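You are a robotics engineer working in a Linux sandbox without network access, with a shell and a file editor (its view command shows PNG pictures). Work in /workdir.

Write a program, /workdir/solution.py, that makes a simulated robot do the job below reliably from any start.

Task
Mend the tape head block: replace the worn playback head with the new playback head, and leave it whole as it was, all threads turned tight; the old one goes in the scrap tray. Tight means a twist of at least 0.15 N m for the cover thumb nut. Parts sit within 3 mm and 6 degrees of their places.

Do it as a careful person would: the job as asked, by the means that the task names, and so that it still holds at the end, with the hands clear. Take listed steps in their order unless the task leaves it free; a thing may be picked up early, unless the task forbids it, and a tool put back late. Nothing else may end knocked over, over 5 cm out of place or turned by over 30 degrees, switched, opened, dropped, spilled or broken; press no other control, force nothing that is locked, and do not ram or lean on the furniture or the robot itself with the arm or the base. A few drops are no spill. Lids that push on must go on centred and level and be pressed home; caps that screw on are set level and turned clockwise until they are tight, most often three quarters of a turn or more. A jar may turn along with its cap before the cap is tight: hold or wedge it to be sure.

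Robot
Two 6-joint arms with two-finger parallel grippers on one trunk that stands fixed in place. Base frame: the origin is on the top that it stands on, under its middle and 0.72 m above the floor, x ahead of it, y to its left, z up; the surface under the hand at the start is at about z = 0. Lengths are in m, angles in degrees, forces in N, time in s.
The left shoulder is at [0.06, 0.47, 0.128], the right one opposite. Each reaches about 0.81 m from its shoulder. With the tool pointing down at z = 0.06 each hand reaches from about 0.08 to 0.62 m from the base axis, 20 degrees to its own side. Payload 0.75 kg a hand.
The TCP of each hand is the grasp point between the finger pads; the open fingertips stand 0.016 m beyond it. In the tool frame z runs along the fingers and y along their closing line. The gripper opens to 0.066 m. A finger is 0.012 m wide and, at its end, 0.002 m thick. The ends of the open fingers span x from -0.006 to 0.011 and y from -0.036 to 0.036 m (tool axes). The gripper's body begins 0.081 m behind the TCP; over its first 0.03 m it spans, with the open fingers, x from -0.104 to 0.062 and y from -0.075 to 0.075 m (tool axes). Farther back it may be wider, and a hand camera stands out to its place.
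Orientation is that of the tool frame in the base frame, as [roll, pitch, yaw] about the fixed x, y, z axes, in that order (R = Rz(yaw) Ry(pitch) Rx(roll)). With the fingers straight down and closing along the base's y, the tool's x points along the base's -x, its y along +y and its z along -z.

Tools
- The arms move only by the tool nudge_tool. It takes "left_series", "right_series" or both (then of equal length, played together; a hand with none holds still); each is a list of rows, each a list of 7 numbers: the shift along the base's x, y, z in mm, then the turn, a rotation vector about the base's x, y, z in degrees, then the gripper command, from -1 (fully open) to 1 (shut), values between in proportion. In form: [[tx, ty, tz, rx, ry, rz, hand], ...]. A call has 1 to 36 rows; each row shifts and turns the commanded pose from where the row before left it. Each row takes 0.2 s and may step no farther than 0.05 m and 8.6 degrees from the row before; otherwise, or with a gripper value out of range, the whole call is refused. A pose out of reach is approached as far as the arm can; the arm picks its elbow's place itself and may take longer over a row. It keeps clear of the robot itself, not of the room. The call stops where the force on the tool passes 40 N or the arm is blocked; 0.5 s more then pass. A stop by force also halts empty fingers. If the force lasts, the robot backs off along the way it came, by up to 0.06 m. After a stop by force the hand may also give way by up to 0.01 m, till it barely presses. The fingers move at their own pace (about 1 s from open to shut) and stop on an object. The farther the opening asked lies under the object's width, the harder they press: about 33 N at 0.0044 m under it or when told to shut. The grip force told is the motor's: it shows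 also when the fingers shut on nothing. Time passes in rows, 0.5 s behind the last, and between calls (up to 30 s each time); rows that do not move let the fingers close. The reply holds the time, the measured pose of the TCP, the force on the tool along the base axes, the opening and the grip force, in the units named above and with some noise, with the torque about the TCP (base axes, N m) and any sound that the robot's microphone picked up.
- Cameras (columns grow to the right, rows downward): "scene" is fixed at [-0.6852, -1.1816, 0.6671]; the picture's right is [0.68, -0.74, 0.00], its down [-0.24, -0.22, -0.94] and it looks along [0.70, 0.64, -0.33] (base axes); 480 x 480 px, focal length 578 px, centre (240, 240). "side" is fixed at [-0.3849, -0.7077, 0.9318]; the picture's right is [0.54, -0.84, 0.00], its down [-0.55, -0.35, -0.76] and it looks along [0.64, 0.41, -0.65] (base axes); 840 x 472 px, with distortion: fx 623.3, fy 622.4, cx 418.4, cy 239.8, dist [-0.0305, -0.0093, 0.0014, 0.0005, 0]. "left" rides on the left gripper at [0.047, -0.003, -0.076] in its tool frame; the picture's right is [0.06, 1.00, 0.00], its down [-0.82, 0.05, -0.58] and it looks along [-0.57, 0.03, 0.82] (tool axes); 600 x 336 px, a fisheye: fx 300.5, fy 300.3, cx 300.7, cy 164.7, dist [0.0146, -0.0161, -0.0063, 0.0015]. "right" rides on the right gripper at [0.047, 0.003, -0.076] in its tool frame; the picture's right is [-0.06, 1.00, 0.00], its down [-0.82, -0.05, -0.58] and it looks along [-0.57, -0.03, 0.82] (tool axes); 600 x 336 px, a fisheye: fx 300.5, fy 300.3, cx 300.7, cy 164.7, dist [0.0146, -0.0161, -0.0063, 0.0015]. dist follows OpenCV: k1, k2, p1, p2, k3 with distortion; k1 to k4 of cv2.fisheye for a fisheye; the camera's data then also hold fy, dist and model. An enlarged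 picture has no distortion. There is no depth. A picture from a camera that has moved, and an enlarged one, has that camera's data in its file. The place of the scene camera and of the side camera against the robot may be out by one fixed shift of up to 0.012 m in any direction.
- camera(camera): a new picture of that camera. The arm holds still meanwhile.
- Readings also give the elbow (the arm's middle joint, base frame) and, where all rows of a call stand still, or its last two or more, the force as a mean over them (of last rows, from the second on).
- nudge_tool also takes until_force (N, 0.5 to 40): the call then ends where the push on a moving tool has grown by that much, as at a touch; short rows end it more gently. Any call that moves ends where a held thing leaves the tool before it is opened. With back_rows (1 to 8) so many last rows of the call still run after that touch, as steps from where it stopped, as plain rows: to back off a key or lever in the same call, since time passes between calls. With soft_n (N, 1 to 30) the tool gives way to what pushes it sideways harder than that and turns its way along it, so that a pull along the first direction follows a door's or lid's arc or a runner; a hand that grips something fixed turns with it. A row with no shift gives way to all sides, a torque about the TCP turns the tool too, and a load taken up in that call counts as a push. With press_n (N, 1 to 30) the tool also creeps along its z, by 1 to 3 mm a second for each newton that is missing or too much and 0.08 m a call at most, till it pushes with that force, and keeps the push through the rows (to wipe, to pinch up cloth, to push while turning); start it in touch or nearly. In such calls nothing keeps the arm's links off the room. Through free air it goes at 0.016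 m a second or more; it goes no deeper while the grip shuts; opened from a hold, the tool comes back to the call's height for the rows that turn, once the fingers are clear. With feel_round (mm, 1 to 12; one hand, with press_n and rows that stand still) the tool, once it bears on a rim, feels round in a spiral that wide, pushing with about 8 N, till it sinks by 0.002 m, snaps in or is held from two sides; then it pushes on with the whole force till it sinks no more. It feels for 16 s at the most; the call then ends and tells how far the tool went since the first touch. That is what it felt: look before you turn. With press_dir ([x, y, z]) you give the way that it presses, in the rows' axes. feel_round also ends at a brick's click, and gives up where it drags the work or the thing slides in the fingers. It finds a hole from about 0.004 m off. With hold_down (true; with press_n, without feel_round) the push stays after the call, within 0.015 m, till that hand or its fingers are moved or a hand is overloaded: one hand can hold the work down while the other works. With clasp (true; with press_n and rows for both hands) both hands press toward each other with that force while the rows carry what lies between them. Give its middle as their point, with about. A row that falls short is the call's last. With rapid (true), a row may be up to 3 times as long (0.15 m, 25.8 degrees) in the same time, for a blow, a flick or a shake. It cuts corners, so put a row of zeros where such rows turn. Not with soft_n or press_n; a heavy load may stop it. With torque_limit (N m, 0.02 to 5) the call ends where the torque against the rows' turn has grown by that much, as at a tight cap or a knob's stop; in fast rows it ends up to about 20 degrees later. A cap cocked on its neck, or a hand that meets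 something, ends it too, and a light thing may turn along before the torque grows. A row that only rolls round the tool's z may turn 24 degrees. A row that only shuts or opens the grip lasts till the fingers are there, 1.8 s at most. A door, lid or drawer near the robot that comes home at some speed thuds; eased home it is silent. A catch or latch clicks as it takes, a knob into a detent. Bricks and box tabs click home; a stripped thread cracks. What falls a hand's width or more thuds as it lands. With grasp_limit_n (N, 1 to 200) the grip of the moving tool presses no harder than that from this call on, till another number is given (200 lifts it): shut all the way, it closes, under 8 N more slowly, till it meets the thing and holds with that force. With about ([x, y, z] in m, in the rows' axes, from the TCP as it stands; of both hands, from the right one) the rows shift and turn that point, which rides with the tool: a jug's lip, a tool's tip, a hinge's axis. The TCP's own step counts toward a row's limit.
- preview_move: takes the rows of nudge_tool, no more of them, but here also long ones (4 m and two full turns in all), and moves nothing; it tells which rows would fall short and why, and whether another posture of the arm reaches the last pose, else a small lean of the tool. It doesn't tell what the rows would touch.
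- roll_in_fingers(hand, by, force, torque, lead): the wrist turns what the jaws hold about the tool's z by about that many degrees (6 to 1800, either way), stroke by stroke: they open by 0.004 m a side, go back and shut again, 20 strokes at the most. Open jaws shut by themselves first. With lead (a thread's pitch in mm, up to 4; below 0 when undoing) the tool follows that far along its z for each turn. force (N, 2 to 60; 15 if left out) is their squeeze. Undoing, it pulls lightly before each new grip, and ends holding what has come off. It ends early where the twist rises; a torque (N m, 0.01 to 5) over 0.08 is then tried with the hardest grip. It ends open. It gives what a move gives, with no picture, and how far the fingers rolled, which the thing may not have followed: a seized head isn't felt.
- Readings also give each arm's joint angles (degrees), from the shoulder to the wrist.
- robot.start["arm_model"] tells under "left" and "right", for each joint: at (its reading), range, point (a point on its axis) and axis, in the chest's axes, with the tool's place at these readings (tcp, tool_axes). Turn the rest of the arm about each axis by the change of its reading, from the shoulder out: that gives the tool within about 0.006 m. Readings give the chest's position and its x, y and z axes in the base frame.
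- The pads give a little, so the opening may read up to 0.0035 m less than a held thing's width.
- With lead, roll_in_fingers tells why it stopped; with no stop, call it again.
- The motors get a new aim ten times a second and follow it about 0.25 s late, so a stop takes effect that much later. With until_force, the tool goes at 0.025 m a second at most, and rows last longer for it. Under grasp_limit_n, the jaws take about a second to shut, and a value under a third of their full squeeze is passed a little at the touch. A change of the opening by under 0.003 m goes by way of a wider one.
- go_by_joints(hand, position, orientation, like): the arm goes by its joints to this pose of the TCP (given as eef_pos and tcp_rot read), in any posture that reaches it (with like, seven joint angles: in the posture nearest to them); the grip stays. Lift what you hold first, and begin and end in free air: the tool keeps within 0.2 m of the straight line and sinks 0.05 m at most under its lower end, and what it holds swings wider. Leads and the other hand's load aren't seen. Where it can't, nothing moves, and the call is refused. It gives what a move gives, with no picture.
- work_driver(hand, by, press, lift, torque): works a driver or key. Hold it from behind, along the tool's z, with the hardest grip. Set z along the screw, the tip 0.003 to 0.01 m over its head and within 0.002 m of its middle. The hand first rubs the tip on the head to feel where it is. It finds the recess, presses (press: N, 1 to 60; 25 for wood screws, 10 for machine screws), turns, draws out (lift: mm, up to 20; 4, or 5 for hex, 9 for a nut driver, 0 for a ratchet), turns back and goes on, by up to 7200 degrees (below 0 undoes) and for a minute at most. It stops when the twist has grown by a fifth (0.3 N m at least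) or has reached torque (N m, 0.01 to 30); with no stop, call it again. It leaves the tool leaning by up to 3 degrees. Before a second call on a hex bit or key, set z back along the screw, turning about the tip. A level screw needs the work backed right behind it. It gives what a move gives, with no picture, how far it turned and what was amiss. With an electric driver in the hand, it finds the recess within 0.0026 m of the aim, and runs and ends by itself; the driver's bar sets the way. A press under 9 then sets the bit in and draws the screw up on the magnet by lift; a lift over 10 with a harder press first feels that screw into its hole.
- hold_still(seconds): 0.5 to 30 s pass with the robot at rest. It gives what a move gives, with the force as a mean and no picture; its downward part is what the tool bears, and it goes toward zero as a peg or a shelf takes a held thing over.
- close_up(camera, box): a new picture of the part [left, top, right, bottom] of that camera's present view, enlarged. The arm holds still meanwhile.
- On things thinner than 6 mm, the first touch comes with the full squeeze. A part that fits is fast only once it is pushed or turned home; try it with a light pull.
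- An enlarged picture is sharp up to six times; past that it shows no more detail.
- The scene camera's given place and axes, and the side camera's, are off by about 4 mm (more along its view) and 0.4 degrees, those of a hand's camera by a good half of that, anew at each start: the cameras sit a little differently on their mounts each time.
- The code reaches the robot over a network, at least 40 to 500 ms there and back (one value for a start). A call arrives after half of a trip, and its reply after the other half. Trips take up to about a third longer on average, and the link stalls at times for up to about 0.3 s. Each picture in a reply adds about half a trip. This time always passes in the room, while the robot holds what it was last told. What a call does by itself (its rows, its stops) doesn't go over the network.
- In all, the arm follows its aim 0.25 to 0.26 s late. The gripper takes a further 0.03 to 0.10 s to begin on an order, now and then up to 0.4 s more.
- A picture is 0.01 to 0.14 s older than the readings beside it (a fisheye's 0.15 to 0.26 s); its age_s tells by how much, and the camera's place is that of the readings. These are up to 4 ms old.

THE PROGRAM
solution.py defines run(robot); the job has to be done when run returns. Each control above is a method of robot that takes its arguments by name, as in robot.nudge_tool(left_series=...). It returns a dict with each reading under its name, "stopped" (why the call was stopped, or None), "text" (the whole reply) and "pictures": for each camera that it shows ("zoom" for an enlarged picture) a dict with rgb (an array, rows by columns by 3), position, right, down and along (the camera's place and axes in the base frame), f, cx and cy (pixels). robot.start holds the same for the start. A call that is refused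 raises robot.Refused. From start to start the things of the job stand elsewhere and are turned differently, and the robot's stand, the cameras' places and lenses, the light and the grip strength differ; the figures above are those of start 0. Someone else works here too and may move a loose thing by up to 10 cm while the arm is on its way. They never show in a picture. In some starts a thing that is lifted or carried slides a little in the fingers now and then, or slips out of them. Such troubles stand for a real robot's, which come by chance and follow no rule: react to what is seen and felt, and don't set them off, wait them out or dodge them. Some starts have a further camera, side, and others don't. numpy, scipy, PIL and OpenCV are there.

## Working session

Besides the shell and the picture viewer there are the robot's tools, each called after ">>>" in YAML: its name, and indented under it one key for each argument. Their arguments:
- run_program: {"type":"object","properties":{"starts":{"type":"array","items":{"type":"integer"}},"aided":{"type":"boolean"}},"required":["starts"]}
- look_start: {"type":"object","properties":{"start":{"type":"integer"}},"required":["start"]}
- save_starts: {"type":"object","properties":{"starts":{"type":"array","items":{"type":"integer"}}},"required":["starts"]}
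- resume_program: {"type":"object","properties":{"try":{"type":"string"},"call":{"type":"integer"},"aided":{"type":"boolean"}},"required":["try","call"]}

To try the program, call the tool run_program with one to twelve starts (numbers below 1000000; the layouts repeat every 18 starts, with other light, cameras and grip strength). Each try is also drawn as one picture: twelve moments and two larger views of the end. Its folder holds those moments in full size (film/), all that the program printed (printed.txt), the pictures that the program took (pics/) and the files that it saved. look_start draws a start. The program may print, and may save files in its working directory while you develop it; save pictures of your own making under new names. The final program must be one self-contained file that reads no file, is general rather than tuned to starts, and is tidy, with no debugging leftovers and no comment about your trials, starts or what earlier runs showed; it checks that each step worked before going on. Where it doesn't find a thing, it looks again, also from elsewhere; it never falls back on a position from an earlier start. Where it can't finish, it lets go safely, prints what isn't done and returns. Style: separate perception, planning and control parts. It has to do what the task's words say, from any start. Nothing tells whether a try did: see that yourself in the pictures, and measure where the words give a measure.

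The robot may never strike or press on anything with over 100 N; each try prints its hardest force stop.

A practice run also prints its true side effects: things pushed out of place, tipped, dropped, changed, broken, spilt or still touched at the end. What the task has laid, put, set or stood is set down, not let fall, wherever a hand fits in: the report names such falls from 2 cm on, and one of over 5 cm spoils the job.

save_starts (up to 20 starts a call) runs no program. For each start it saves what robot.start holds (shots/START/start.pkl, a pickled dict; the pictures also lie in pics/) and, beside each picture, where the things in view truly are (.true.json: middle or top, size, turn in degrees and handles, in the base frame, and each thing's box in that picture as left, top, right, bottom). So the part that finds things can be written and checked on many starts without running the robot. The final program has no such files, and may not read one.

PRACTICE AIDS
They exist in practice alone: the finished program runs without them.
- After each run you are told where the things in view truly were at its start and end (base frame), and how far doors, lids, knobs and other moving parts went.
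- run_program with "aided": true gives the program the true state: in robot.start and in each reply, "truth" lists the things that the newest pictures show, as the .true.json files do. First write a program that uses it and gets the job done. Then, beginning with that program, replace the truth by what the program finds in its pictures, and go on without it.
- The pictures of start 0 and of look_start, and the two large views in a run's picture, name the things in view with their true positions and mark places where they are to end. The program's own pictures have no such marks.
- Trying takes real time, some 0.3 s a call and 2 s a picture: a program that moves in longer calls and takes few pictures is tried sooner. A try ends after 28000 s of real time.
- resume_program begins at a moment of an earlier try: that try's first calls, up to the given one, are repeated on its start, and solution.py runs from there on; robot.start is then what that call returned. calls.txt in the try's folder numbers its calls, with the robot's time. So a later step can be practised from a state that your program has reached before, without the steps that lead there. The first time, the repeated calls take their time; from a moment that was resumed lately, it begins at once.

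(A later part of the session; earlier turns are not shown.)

View /workdir/dev/side0.png

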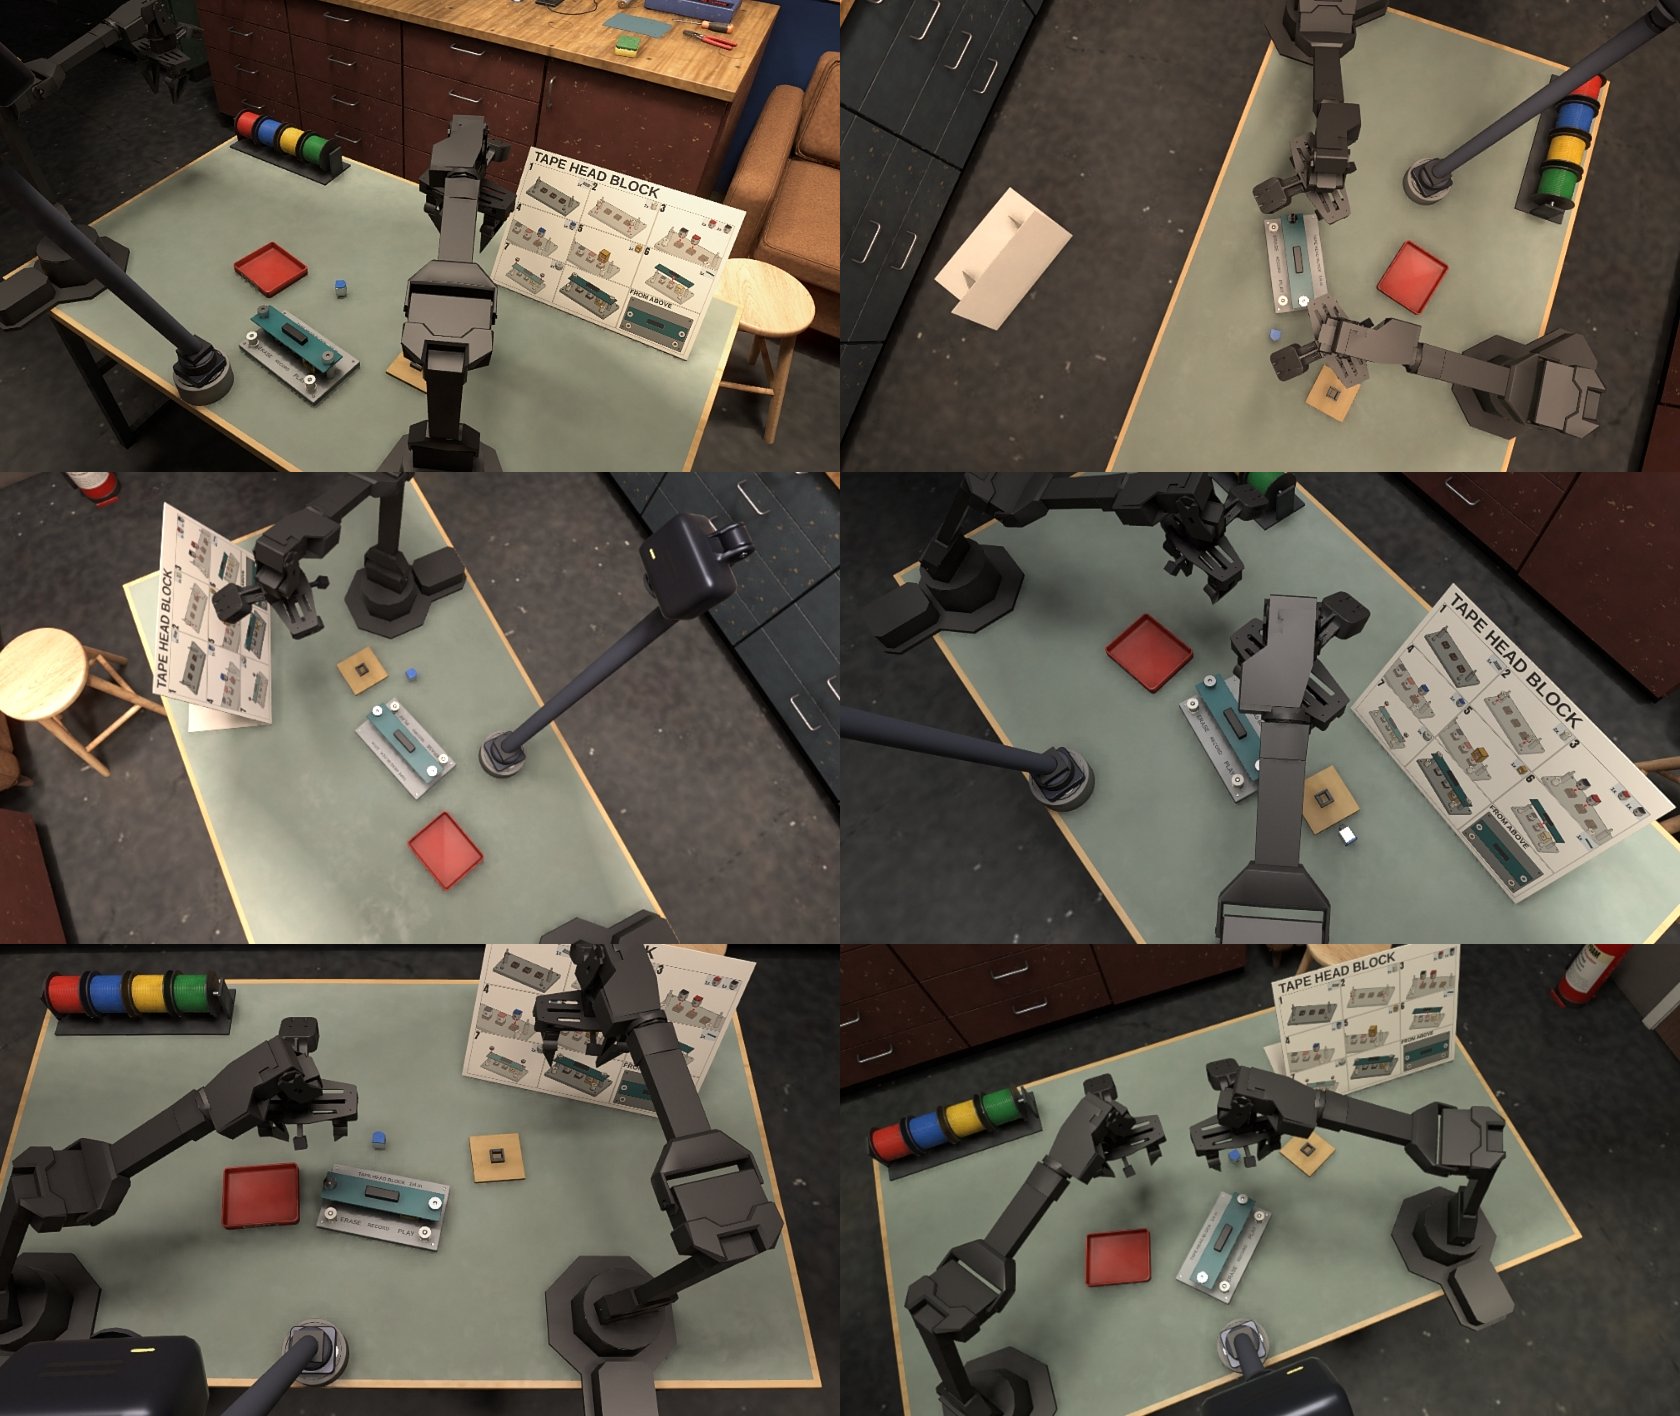

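View /workdir/dev/scene0.png

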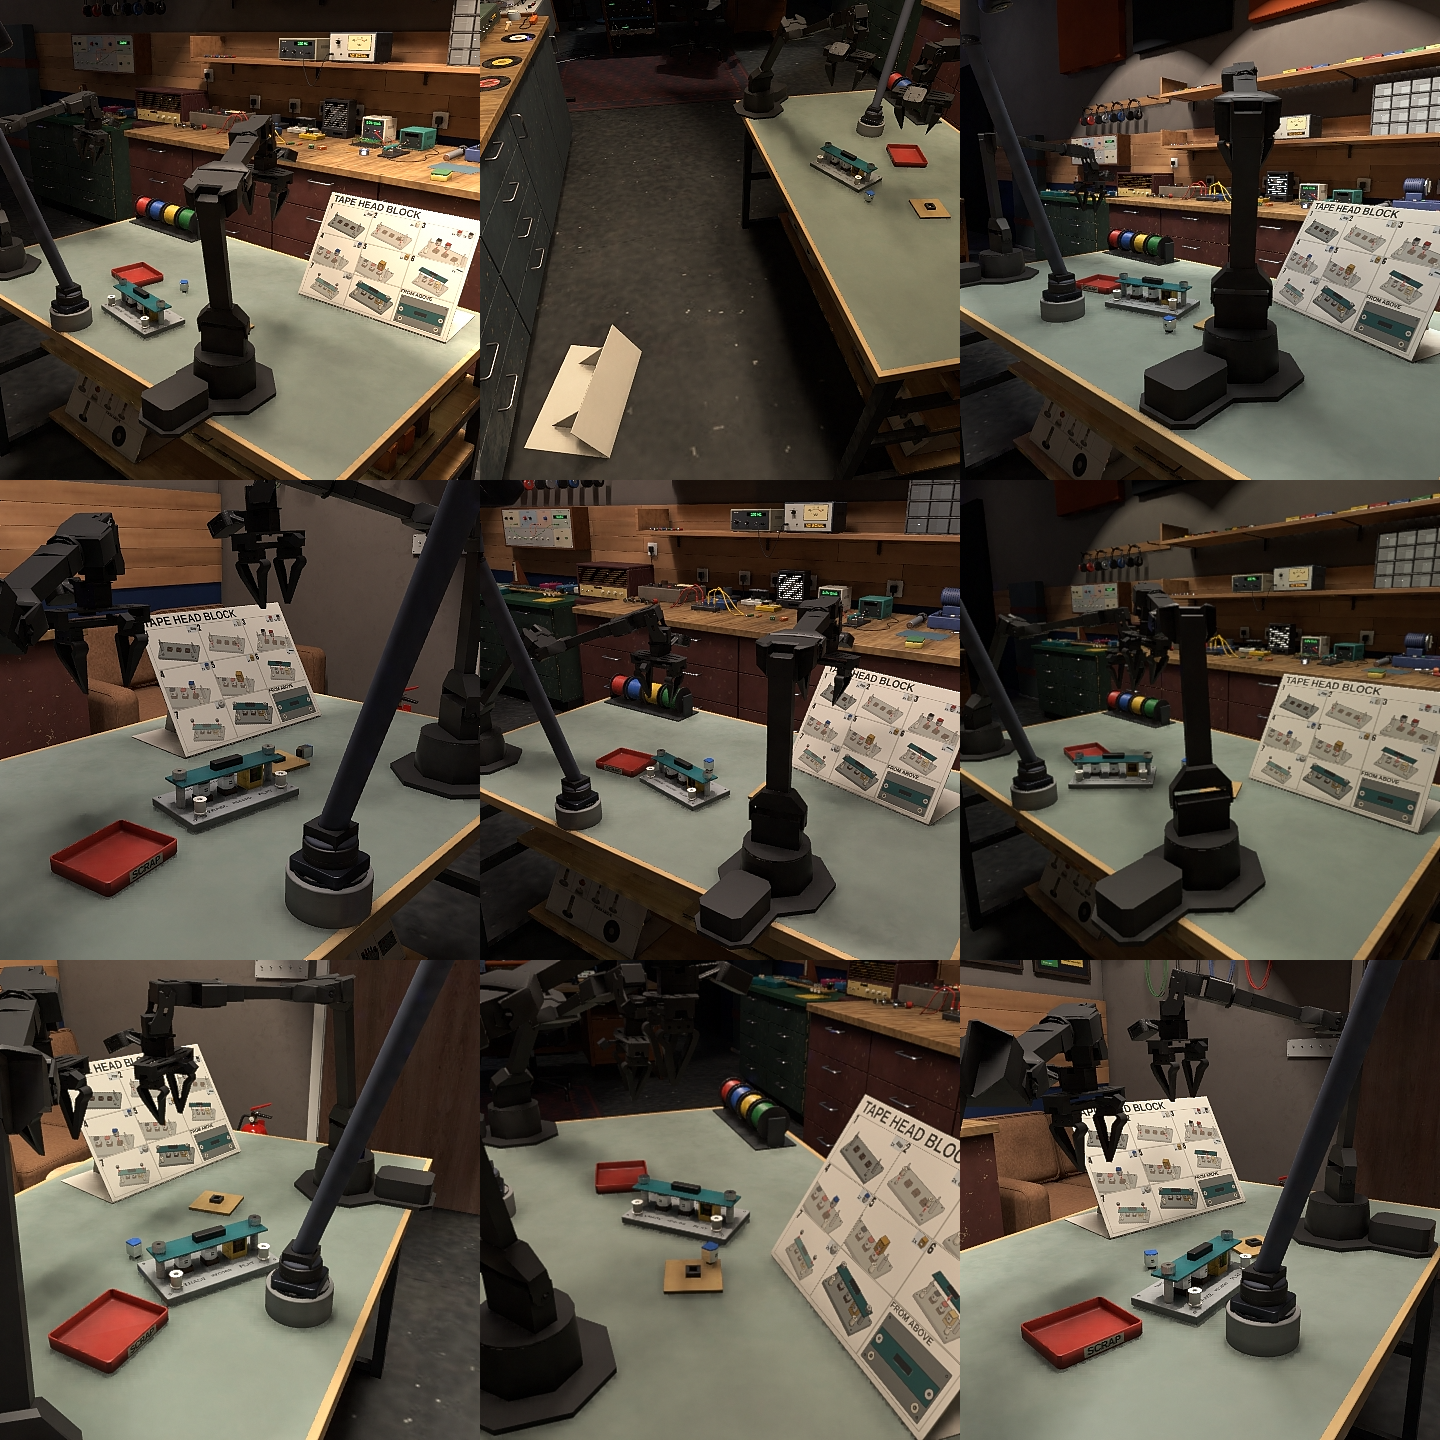

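```bash
cd /workdir; cat > solution.py <<'EOF'
import numpy as np, json
def run(robot):
    st = robot.start
    print(st.keys())
    print(json.dumps(st.get('truth'), default=str))
    r = robot.close_up(camera='side', box=[490,140,750,370])
    print(r['text']); print({k:(v if k!='rgb' else v.shape) for k,v in r['pictures']['zoom'].items()})
    for b in ([490,165,630,270],[600,190,750,290],[490,240,630,340],[600,270,740,370]):
        robot.close_up(camera='side', box=b)
    robot.close_up(camera='side', box=[230,290,370,410])
    robot.close_up(camera='scene', box=[100,265,190,345])
    robot.close_up(camera='side', box=[310,260,370,320])
    r = robot.close_up(camera='right', box=[200,100,400,300])
    print({k:(v if k!='rgb' else v.shape) for k,v in r['pictures']['zoom'].items()})
    r = robot.nudge_tool(right_series=[[0,10,0,0,0,0,-1]]*3)
    print(r['text']); print(r.keys(), r['pictures'].keys())
    print(json.dumps(r.get('truth'), default=str))
EOF
```

```text
(no output)
```

>>> run_program:
  starts: [0]
  aided: true

```text
start 0: the program ran to its end; ended at 3 s after 10 calls; force stops 0; side effects: none; picture: runs/002_start0/film.png
truly, at the start (base frame, m): head block plate middle [0.138, -0.105, 0.037], turned -97.0 degrees; tape guide middle [0.107, -0.021, 0.032], turned -97.0 degrees; tape guide middle [0.088, -0.18, 0.032], turned -97.0 degrees; hum shield middle [0.133, -0.153, 0.037], turned -97.0 degrees; head cover middle [0.138, -0.105, 0.067], turned -97.0 degrees; erase head middle [0.144, -0.057, 0.035], turned -97.0 degrees; record head middle [0.138, -0.105, 0.035], turned -97.0 degrees; playback head middle [0.318, -0.068, 0.016], turned 35.0 degrees; cover thumb nut middle [0.149, -0.018, 0.069], turned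 -97.0 degrees; cover thumb nut middle [0.128, -0.192, 0.069], turned -97.0 degrees; scrap top [0.287, 0.104, 0.004], turned -101.0 degrees; spare head board middle [0.243, -0.31, 0.009], turned -89.0 degrees; head block leaflet middle [0.62, -0.521, 0.133], turned -89.0 degrees
truly, at the end (base frame, m): head block plate middle [0.138, -0.105, 0.037], turned -97.0 degrees; tape guide middle [0.107, -0.021, 0.032], turned -97.0 degrees; tape guide middle [0.088, -0.18, 0.032], turned -97.0 degrees; hum shield middle [0.133, -0.153, 0.037], turned -97.0 degrees; head cover middle [0.138, -0.105, 0.067], turned -97.0 degrees; erase head middle [0.144, -0.057, 0.035], turned -97.0 degrees; record head middle [0.138, -0.105, 0.035], turned -97.0 degrees; playback head middle [0.318, -0.068, 0.016], turned 35.0 degrees; cover thumb nut middle [0.149, -0.018, 0.069], turned -97.0 degrees; cover thumb nut middle [0.128, -0.192, 0.069], turned -97.0 degrees; scrap top [0.287, 0.104, 0.004], turned -101.0 degrees; spare head board middle [0.243, -0.31, 0.009], turned -89.0 degrees; head block leaflet middle [0.62, -0.521, 0.133], turned -89.0 degrees
ht_elbow: [0.0541, -0.4717, 0.4343]
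right joints allow a turn about the tool's z of: [140.0, -200.0]
chest position: [-0.0, -0.0001, 0.1278]
chest axes: [[1.0, 0.0, 0.0], [0.0, 1.0, 0.0], [0.0, 0.0, 1.0]]
dict_keys(['stopped', 'text', 'time', 'left_eef_pos', 'left_tcp_rot', 'left_contact_force', 'left_wrist_torque', 'left_finger_gap', 'left_grasp_force', 'left_joint angles', 'left_elbow', 'right_eef_pos', 'right_tcp_rot', 'right_contact_force', 'right_wrist_torque', 'right_finger_gap', 'right_grasp_force', 'right_joint angles', 'right_elbow', "right joints allow a turn about the tool's z of", 'chest position', 'chest axes', 'truth', 'pictures']) dict_keys([])
[{"name": "head block plate", "centre": [0.138, -0.105, 0.037], "size": [0.21, 0.12, 0.074], "yaw": -97.0, "tilt": 0, "foot_top_z": [0.0, 0.074]}, {"name": "tape guide", "centre": [0.107, -0.021, 0.032], "size": [0.019, 0.019, 0.022], "yaw": -97.0, "tilt": 0, "foot_top_z": [0.021, 0.043]}, {"name": "tape guide", "centre": [0.088, -0.18, 0.032], "size": [0.019, 0.019, 0.022], "yaw": -97.0, "tilt": 0, "foot_top_z": [0.021, 0.043]}, {"name": "hum shield", "centre": [0.133, -0.153, 0.037], "size": [0.031, 0.031, 0.039], "yaw": -97.0, "tilt": 0, "foot_top_z": [0.017, 0.056]}, {"name": "head cover", "centre": [0.138, -0.105, 0.067], "size": [0.2, 0.048, 0.018], "yaw": -97.0, "tilt": 0, "foot_top_z": [0.058, 0.076]}, {"name": "erase head", "centre": [0.144, -0.057, 0.035], "size": [0.022, 0.022, 0.032], "yaw": -97.0, "tilt": 0, "foot_top_z": [0.019, 0.051]}, {"name": "record head", "centre": [0.138, -0.105, 0.035], "size": [0.022, 0.022, 0.032], "yaw": -97.0, "tilt": 0, "foot_top_z": [0.019, 0.051]}, {"name": "playback head", "centre": [0.318, -0.068, 0.016], "size": [0.022, 0.022, 0.032], "yaw": 35.0, "tilt": 0, "foot_top_z": [0.0, 0.032]}, {"name": "cover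 thumb nut", "centre": [0.149, -0.018, 0.069], "size": [0.022, 0.022, 0.015], "yaw": -97.0, "tilt": 0, "foot_top_z": [0.062, 0.077]}, {"name": "cover thumb nut", "centre": [0.128, -0.192, 0.069], "size": [0.022, 0.022, 0.015], "yaw": -97.0, "tilt": 0, "foot_top_z": [0.062, 0.077]}, {"name": "scrap", "top": [0.287, 0.104, 0.004], "size": [0.124, 0.104], "yaw": -101.0}, {"name": "spare head board", "centre": [0.243, -0.31, 0.009], "size": [0.09, 0.09, 0.018], "yaw": -89.0, "tilt": 0, "foot_top_z": [0.0, 0.018]}, {"name": "head block leaflet", "centre": [0.62, -0.521, 0.133], "size": [0.42, 0.193, 0.265], "yaw": -89.0, "tilt": 0, "foot_top_z": [0.0, 0.265]}]
```

```bash
cd /workdir; ls -R runs/002_start0; cat runs/002_start0/printed.txt | cut -c1-600; cat runs/002_start0/calls.txt
```

```text
runs/002_start0:
calls.txt
film
film.png
pics
printed.txt
solution.py

runs/002_start0/film:
00_0s.png
01_0s.png
02_0s.png
03_0s.png
04_0s.png
05_0s.png
06_3s.png
07_3s.png
08_3s.png
09_3s.png
10_3s.png
11_3s.png

runs/002_start0/pics:
000_left.json
000_left.png
000_right.json
000_right.png
000_scene.json
000_scene.png
000_side.json
000_side.png
001_zoom.json
001_zoom.png
002_zoom.json
002_zoom.png
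003_zoom.json
003_zoom.png
004_zoom.json
004_zoom.png
005_zoom.json
005_zoom.png
006_zoom.json
006_zoom.png
007_zoom.json
007_zoom.png
008_zoom.json
008_zoom.png
009_zoom.json
009_zoom.png
dict_keys(['stopped', 'text', 'time', 'left_eef_pos', 'left_tcp_rot', 'left_contact_force', 'left_wrist_torque', 'left_finger_gap', 'left_grasp_force', 'left_joint angles', 'left_elbow', 'right_eef_pos', 'right_tcp_rot', 'right_contact_force', 'right_wrist_torque', 'right_finger_gap', 'right_grasp_force', 'right_joint angles', 'right_elbow', 'chest position', 'chest axes', 'truth', 'pictures', 'arm_model'])
[{"name": "head block plate", "centre": [0.138, -0.105, 0.037], "size": [0.21, 0.12, 0.074], "yaw": -97.0, "tilt": 0, "foot_top_z": [0.0, 0.074]}, {"name": "tape guide", "centre": [0.107, -0.021, 0.032], "size": [0.019, 0.019, 0.022], "yaw": -97.0, "tilt": 0, "foot_top_z": [0.021, 0.043]}, {"name": "tape guide", "centre": [0.088, -0.18, 0.032], "size": [0.019, 0.019, 0.022], "yaw": -97.0, "tilt": 0, "foot_top_z": [0.021, 0.043]}, {"name": "hum shield", "centre": [0.133, -0.153, 0.037], "size": [0.031, 0.031, 0.039], "yaw": -97.0, "tilt": 0, "foot_top_z": [0.017, 0.056]}, {"name": "head cover",
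2.04 times; it has an f, cx and cy of its own
{'position': array([-0.3849, -0.7077,  0.9318]), 'right': array([ 0.5399, -0.8417,  0.    ]), 'down': array([-0.5461, -0.3503, -0.761 ]), 'along': array([ 0.6406,  0.4109, -0.6487]), 'f': 1271.2, 'cx': 5.3, 'cy': 206.4, 'age_s': 0.114, 'rgb': (475, 840, 3)}
{'position': array([ 0.2631, -0.3537,  0.3746]), 'right': array([ 0.0577,  0.9983, -0.0057]), 'down': array([ 0.823 , -0.0443,  0.5663]), 'along': array([ 0.5651, -0.0374, -0.8241]), 'f': 808.1, 'cx': 302.0, 'cy': 188.2, 'age_s': 0.182, 'rgb': (600, 600, 3)}
time: 2.8
left_eef_pos: [0.3968, 0.4695, 0.2918]
left_tcp_rot: [179.9, -0.6, -179.9]
left_contact_force: [-1.2, -0.6, -0.1]
left_wrist_torque: [0.05, -0.11, 0.06]
left_finger_gap: 0.0659
left_grasp_force: 0.1
left_joint angles: [0.1, -2.7, 0.0, 81.0, -0.1, 102.4, 0.1]
left_elbow: [0.1064, 0.4692, 0.4326]
right_eef_pos: [0.3084, -0.3306, 0.2958]
right_tcp_rot: [-179.5, -1.0, -180.0]
right_contact_force: [-5.2, -3.9, -5.1]
right_wrist_torque: [-0.1, 0.11, 0.02]
right_finger_gap: 0.066
right_grasp_force: 0.1
right_joint angles: [29.3, -12.2, 0.0, 90.3, 0.1, 103.0, 29.2]
right_elbow: [0.0541, -0.4717, 0.4343]
right joints allow a turn about the tool's z of: [140.0, -200.0]
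chest position: [-0.0, -0.0001, 0.1278]
chest axes: [[1.0, 0.0, 0.0], [0.0, 1.0, 0.0], [0.0, 0.0, 1.0]]
dict_keys(['stopped', 'text', 'time', 'left_eef_pos', 'left_tcp_rot', 'left_contact_force', 'left_wrist_torque', 'left_finger_gap', 'left_grasp_force', 'left_joint angles', 'left_elbow', 'right_eef_pos', 'right_tcp_rot', 'right_contact_force', 'right_wrist_torque', 'right_finger_gap', 'right_grasp_force', 'right_joint angles', 'right_elbow', "right joints allow a turn about the tool's z of", 'chest position', 'chest axes', 'truth', 'pictures']) dict_keys([])
[{"name": "head block plate", "centre": [0.138, -0.105, 0.037], "size": [0.21, 0.12, 0.074], "yaw": -97.0, "tilt": 0, "foot_top_z": [0.0, 0.074]}, {"name": "tape guide", "centre": [0.107, -0.021, 0.032], "size": [0.019, 0.019, 0.022], "yaw": -97.0, "tilt": 0, "foot_top_z": [0.021, 0.043]}, {"name": "tape guide", "centre": [0.088, -0.18, 0.032], "size": [0.019, 0.019, 0.022], "yaw": -97.0, "tilt": 0, "foot_top_z": [0.021, 0.043]}, {"name": "hum shield", "centre": [0.133, -0.153, 0.037], "size": [0.031, 0.031, 0.039], "yaw": -97.0, "tilt": 0, "foot_top_z": [0.017, 0.056]}, {"name": "head cover",
1 0.1 s close_up
2 0.3 s close_up
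3 0.5 s close_up
4 0.7 s close_up
5 0.8 s close_up
6 1.0 s close_up
7 1.2 s close_up
8 1.4 s close_up
9 1.5 s close_up
10 2.8 s nudge_tool
```

```bash
cd /workdir; cat > dev/mont.py <<'EOF'
import sys
from PIL import Image, ImageDraw
def mont(files, out, cols=2, w=None):
    ims=[Image.open(f).convert('RGB') for f in files]
    if w: ims=[i.resize((w,int(i.height*w/i.width)),Image.LANCZOS) for i in ims]
    W=max(i.width for i in ims);H=max(i.height for i in ims)
    rows=(len(ims)+cols-1)//cols
    M=Image.new('RGB',(W*cols,H*rows))
    for k,i in enumerate(ims):
        ImageDraw.Draw(i).text((3,3),'/'.join(files[k].split('/')[-3::2]),fill=(255,255,0))
        M.paste(i,((k%cols)*W,(k//cols)*H))
    M.save(out)
if __name__=='__main__':
    mont(sys.argv[4:],sys.argv[1],int(sys.argv[2]),int(sys.argv[3]) or None)
EOF
python3 dev/mont.py dev/m.png 2 0 runs/002_start0/pics/00[2-7]_zoom.png
```

```text
(no output)
```

View /workdir/dev/m.png

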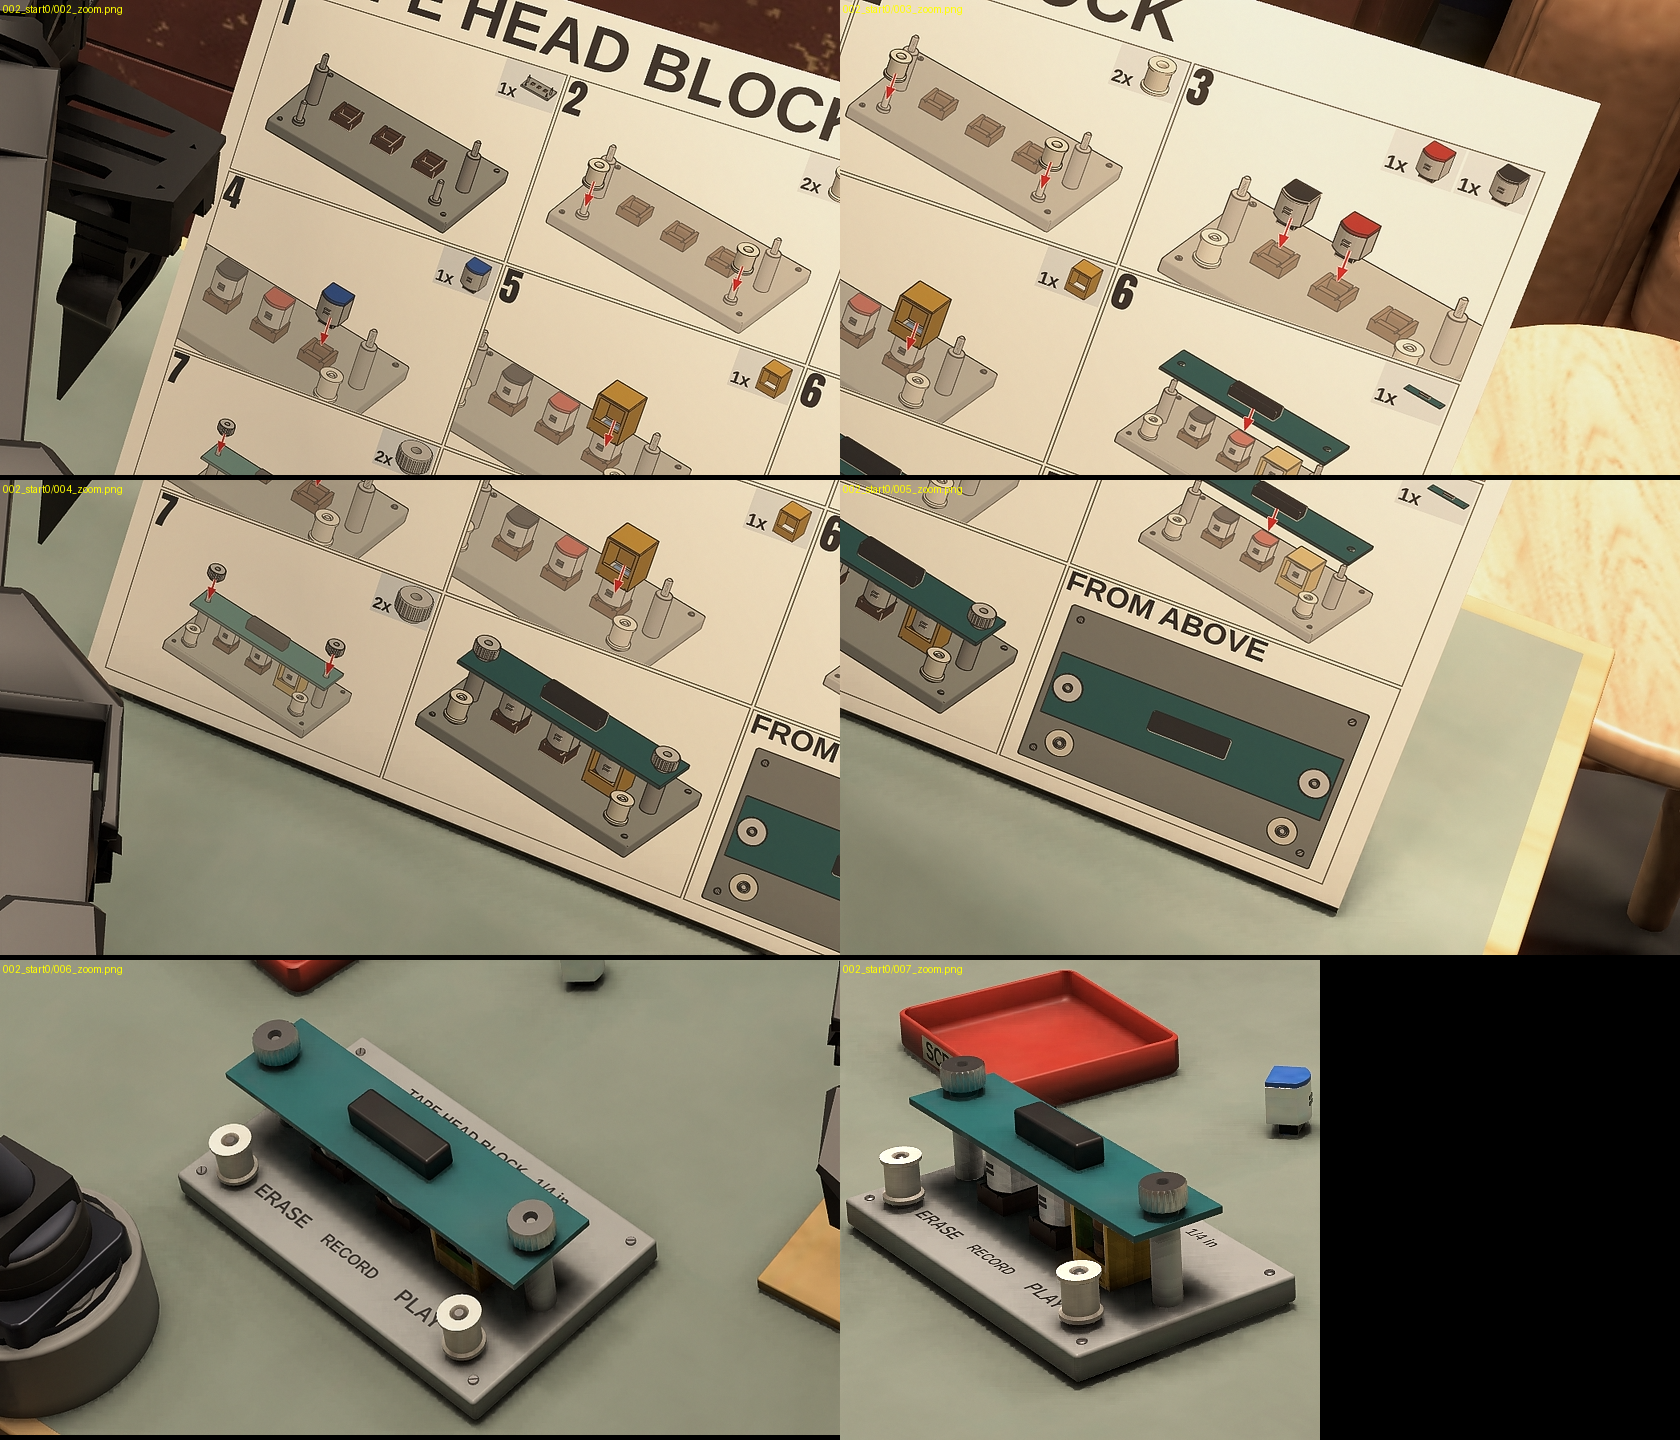

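```bash
cd /workdir; cat > dev/xbase.py <<'EOF'
import numpy as np, json, pickle, os
from scipy.spatial.transform import Rotation as Rot
LOG=[]
def Rrpy(r): return Rot.from_euler('xyz', r, degrees=True).as_matrix()
def down(yaw, pitch=0):
    # camera looks along heading yaw
    return Rot.from_euler('z', yaw, degrees=True).as_matrix() @ Rot.from_euler('y', -pitch, degrees=True).as_matrix() @ np.diag([-1.,1,-1])
class X:
    def __init__(s, robot):
        s.r=robot; s.last=robot.start; s.cmd={}; s.g={'left':-1,'right':-1}; s.n=0
        for h in ('left','right'): s.cmd[h]=s.pose(h)
    def pose(s,h): return np.array(s.last[h+'_eef_pos']), Rrpy(s.last[h+'_tcp_rot'])
    def call(s,name,**k):
        r=getattr(s.r,name)(**k); s.n+=1
        if 'time' in r: s.last=r
        LOG.append((name,k,{a:(b if a!='pictures' else {c:{e:f for e,f in d.items() if e!='rgb'} for c,d in b.items()}) for a,b in r.items()}))
        return r
    def save(s): pickle.dump(LOG,open('log.pkl','wb'))
    def show(s,h,tag=''):
        l=s.last; p,R=s.pose(h); cp,cR=s.cmd[h]
        print(f"#{s.n} {tag} t={l['time']} p={np.round(p*1000,1)} e={np.round((p-cp)*1000,1)} er={np.round(Rot.from_matrix(R@cR.T).as_rotvec(degrees=True),1)} F={l[h+'_contact_force']} T={l[h+'_wrist_torque']} gap={l[h+'_finger_gap']} gf={l[h+'_grasp_force']} q={l[h+'_joint angles']} stop={l['stopped']}")
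    def move(s,h,p,R=None,g=None,step=0.03,rstep=8,still=0,**k):
        cp,cR=s.cmd[h]
        if R is None: R=cR
        if g is not None: s.g[h]=g
        p=np.array(p,float)
        rv=Rot.from_matrix(R@cR.T).as_rotvec(degrees=True); d=p-cp
        n=int(max(1,np.ceil(np.linalg.norm(d)/step),np.ceil(np.linalg.norm(rv)/rstep)))
        rows=[list(d*1000/n)+list(rv/n)+[s.g[h]]]*n+[[0]*6+[s.g[h]]]*still
        while rows:
            r=s.call('nudge_tool',**{h+'_series':rows[:36]},**k); rows=rows[36:]
        s.cmd[h]=(p,R)
        return r
    def truth(s,name):
        return [t for t in s.last['truth'] if t['name']==name]
EOF
cat dev/xbase.py > solution.py; cat >> solution.py <<'EOF'
def run(robot):
    x=X(robot); h='right'
    print(os.getcwd(), os.listdir('.'))
    pl=x.truth('head block plate')[0]; c=np.array(pl['centre']); yaw=pl['yaw']
    x.move(h,[c[0],c[1],0.2],down(yaw+90)); x.show(h,'above')
    print(x.last['text'])
    x.move(h,x.cmd[h][0]); x.show(h,'zero')
    x.move(h,x.cmd[h][0],still=4); x.show(h,'zero')
    r=x.call('camera',camera=h); print(r['text'])
    x.call('close_up',camera=h,box=[132,0,468,336])
    for ax in range(3):
        for sg in (1,-1):
            for i in range(8):
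                d=np.zeros(3); d[ax]=0.001*sg
                x.move(h,x.cmd[h][0]+d); x.show(h,f'ax{ax} {sg}')
    x.move(h,[c[0],c[1],0.12],down(yaw+90)); x.show(h,'low')
    x.call('camera',camera=h)
    x.call('close_up',camera=h,box=[132,0,468,336])
    x.call('close_up',camera=h,box=[0,0,600,336])
    x.call('close_up',camera=h,box=[250,100,350,200])
    x.call('close_up',camera=h,box=[200,100,400,200])
    x.move(h,x.cmd[h][0],g=0); x.show(h,'half')
    x.call('camera',camera=h)
    x.move(h,x.cmd[h][0],g=1); x.show(h,'shut')
    x.call('camera',camera=h)
    x.call('close_up',camera='side',box=[230,270,370,410])
    x.save()
EOF
```

```text
(no output)
```

>>> run_program:
  starts: [4]
  aided: true

```text
start 4: the program ran to its end; ended at 61 s after 64 calls; force stops 1, the hardest at 41 N; side effects: none; picture: runs/003_start4/film.png
truly, at the start (base frame, m): head block plate middle [0.248, -0.1, 0.037], turned -102.0 degrees; tape guide middle [0.224, -0.013, 0.032], turned -102.0 degrees; tape guide middle [0.191, -0.17, 0.032], turned -102.0 degrees; hum shield middle [0.238, -0.147, 0.037], turned -102.0 degrees; head cover middle [0.248, -0.1, 0.067], turned -102.0 degrees; erase head middle [0.258, -0.053, 0.035], turned -102.0 degrees; record head middle [0.248, -0.1, 0.035], turned -102.0 degrees; playback head middle [0.371, -0.088, 0.016], turned 86.0 degrees; cover thumb nut middle [0.266, -0.013, 0.069], turned -102.0 degrees; cover thumb nut middle [0.23, -0.186, 0.069], turned -102.0 degrees; worn playback head middle [0.238, -0.147, 0.035], turned -102.0 degrees; scrap top [0.266, 0.114, 0.004], turned -85.0 degrees; scrap tray middle [0.266, 0.114, 0.011], turned -85.0 degrees; head block leaflet middle [0.559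, -0.466, 0.133], turned -104.0 degrees; spare head board middle [0.344, -0.298, 0.009], turned -85.0 degrees
truly, at the end (base frame, m): head block plate middle [0.248, -0.1, 0.037], turned -102.0 degrees; tape guide middle [0.224, -0.013, 0.032], turned -102.0 degrees; tape guide middle [0.191, -0.17, 0.032], turned -102.0 degrees; hum shield middle [0.238, -0.147, 0.037], turned -102.0 degrees; head cover middle [0.248, -0.1, 0.067], turned -102.0 degrees; erase head middle [0.258, -0.053, 0.035], turned -102.0 degrees; record head middle [0.248, -0.1, 0.035], turned -102.0 degrees; playback head middle [0.371, -0.088, 0.016], turned 86.0 degrees; cover thumb nut middle [0.266, -0.013, 0.069], turned -102.0 degrees; cover thumb nut middle [0.23, -0.186, 0.069], turned -102.0 degrees; worn playback head middle [0.238, -0.147, 0.035], turned -102.0 degrees; scrap top [0.266, 0.114, 0.004], turned -85.0 degrees; spare head board middle [0.344, -0.298, 0.009], turned -85.0 degrees; scrap tray middle [0.266, 0.114, 0.011], turned -85.0 degrees; head block leaflet middle [0.559, -0.466, 0.133], turned -104.0 degrees
=[ 33.1 -44.7   2.8] er=[-2.7 -1.3 -4.6] F=[-0.8, -5.5, -6.5] T=[0.12, 0.01, -0.08] gap=0.066 gf=0.0 q=[57.0, 7.7, 0.0, 83.8, -2.4, 90.1, 73.6] stop=None
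#45 ax2 1 t=46.0 p=[ 281.2 -144.9  211.2] e=[ 33.2 -44.9   3.2] er=[-2.7 -1.3 -4.6] F=[-1.3, -6.1, -6.6] T=[0.33, 0.01, -0.08] gap=0.066 gf=0.0 q=[57.0, 7.7, 0.0, 83.6, -2.4, 90.4, 73.6] stop=None
#46 ax2 -1 t=47.0 p=[ 281.3 -144.8  211.6] e=[ 33.3 -44.8   4.6] er=[-2.7 -1.3 -4.6] F=[-0.9, -3.6, -3.6] T=[0.1, 0.04, -0.03] gap=0.066 gf=0.0 q=[57.0, 7.7, 0.0, 83.5, -2.4, 90.5, 73.6] stop=None
#47 ax2 -1 t=48.0 p=[ 281.2 -144.6  211.8] e=[ 33.2 -44.6   5.8] er=[-2.6 -1.3 -4.6] F=[-0.3, -1.9, -2.7] T=[-0.07, 0.11, -0.05] gap=0.066 gf=0.0 q=[57.0, 7.7, 0.0, 83.5, -2.4, 90.4, 73.6] stop=None
#48 ax2 -1 t=49.0 p=[ 281.6 -144.4  211.9] e=[ 33.6 -44.4   6.9] er=[-2.5 -1.3 -4.6] F=[2.0, -0.9, -0.8] T=[0.07, 0.15, -0.07] gap=0.066 gf=0.0 q=[57.0, 7.7, 0.0, 83.5, -2.4, 90.3, 73.5] stop=None
#49 ax2 -1 t=50.0 p=[ 282.  -144.   211.6] e=[ 34.  -44.    7.6] er=[-2.3 -1.5 -4.6] F=[3.7, -0.5, 0.5] T=[0.13, 0.17, -0.06] gap=0.066 gf=0.0 q=[57.0, 7.6, 0.0, 83.5, -2.4, 90.1, 73.5] stop=None
#50 ax2 -1 t=51.0 p=[ 282.4 -143.6  211.4] e=[ 34.4 -43.6   8.4] er=[-2.1 -1.5 -4.6] F=[3.8, 2.1, 4.0] T=[0.23, 0.16, -0.03] gap=0.066 gf=0.1 q=[56.9, 7.6, 0.0, 83.6, -2.4, 89.9, 73.5] stop=None
#51 ax2 -1 t=51.9 p=[ 283.  -143.1  211.2] e=[ 35.  -43.1   9.2] er=[-2.1 -1.6 -4.6] F=[3.6, 1.5, 3.1] T=[0.27, 0.14, -0.01] gap=0.066 gf=0.0 q=[56.9, 7.6, 0.0, 83.7, -2.4, 89.7, 73.5] stop=None
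#52 ax2 -1 t=52.9 p=[ 283.2 -142.9  211. ] e=[ 35.2 -42.9  10. ] er=[-2.  -1.7 -4.6] F=[4.9, 3.0, 5.0] T=[0.36, 0.13, -0.06] gap=0.066 gf=0.1 q=[56.9, 7.6, 0.0, 83.7, -2.4, 89.5, 73.5] stop=None
#53 ax2 -1 t=53.8 p=[ 283.2 -143.   210.3] e=[ 35.2 -43.   10.3] er=[-1.9 -1.7 -4.6] F=[4.7, 3.6, 4.0] T=[0.21, 0.07, -0.02] gap=0.066 gf=0.0 q=[56.9, 7.6, 0.0, 83.9, -2.4, 89.3, 73.5] stop=None
#54 low t=55.2 p=[ 281.6 -144.2  138.3] e=[ 33.6 -44.2  18.3] er=[-0.9 -2.2 -4.2] F=[0.6, 0.1, 3.8] T=[-0.13, 0.04, 0.0] gap=0.066 gf=0.0 q=[56.9, 8.4, 0.0, 96.6, -2.3, 74.6, 73.7] stop=None
#60 half t=58.5 p=[ 280.7 -144.3  135.9] e=[ 32.7 -44.3  15.9] er=[-0.9 -2.1 -4.2] F=[2.2, 1.1, 3.8] T=[-0.1, 0.13, 0.01] gap=0.0332 gf=0.0 q=[57.0, 8.5, 0.0, 97.0, -2.4, 74.2, 73.8] stop=None
#62 shut t=60.3 p=[ 280.5 -144.5  135.5] e=[ 32.5 -44.5  15.5] er=[-1.1 -2.2 -4.2] F=[0.1, -1.5, 2.0] T=[-0.06, 0.09, 0.02] gap=0.0001 gf=25.7 q=[57.1, 8.5, 0.0, 97.1, -2.5, 74.2, 73.9] stop=None
```

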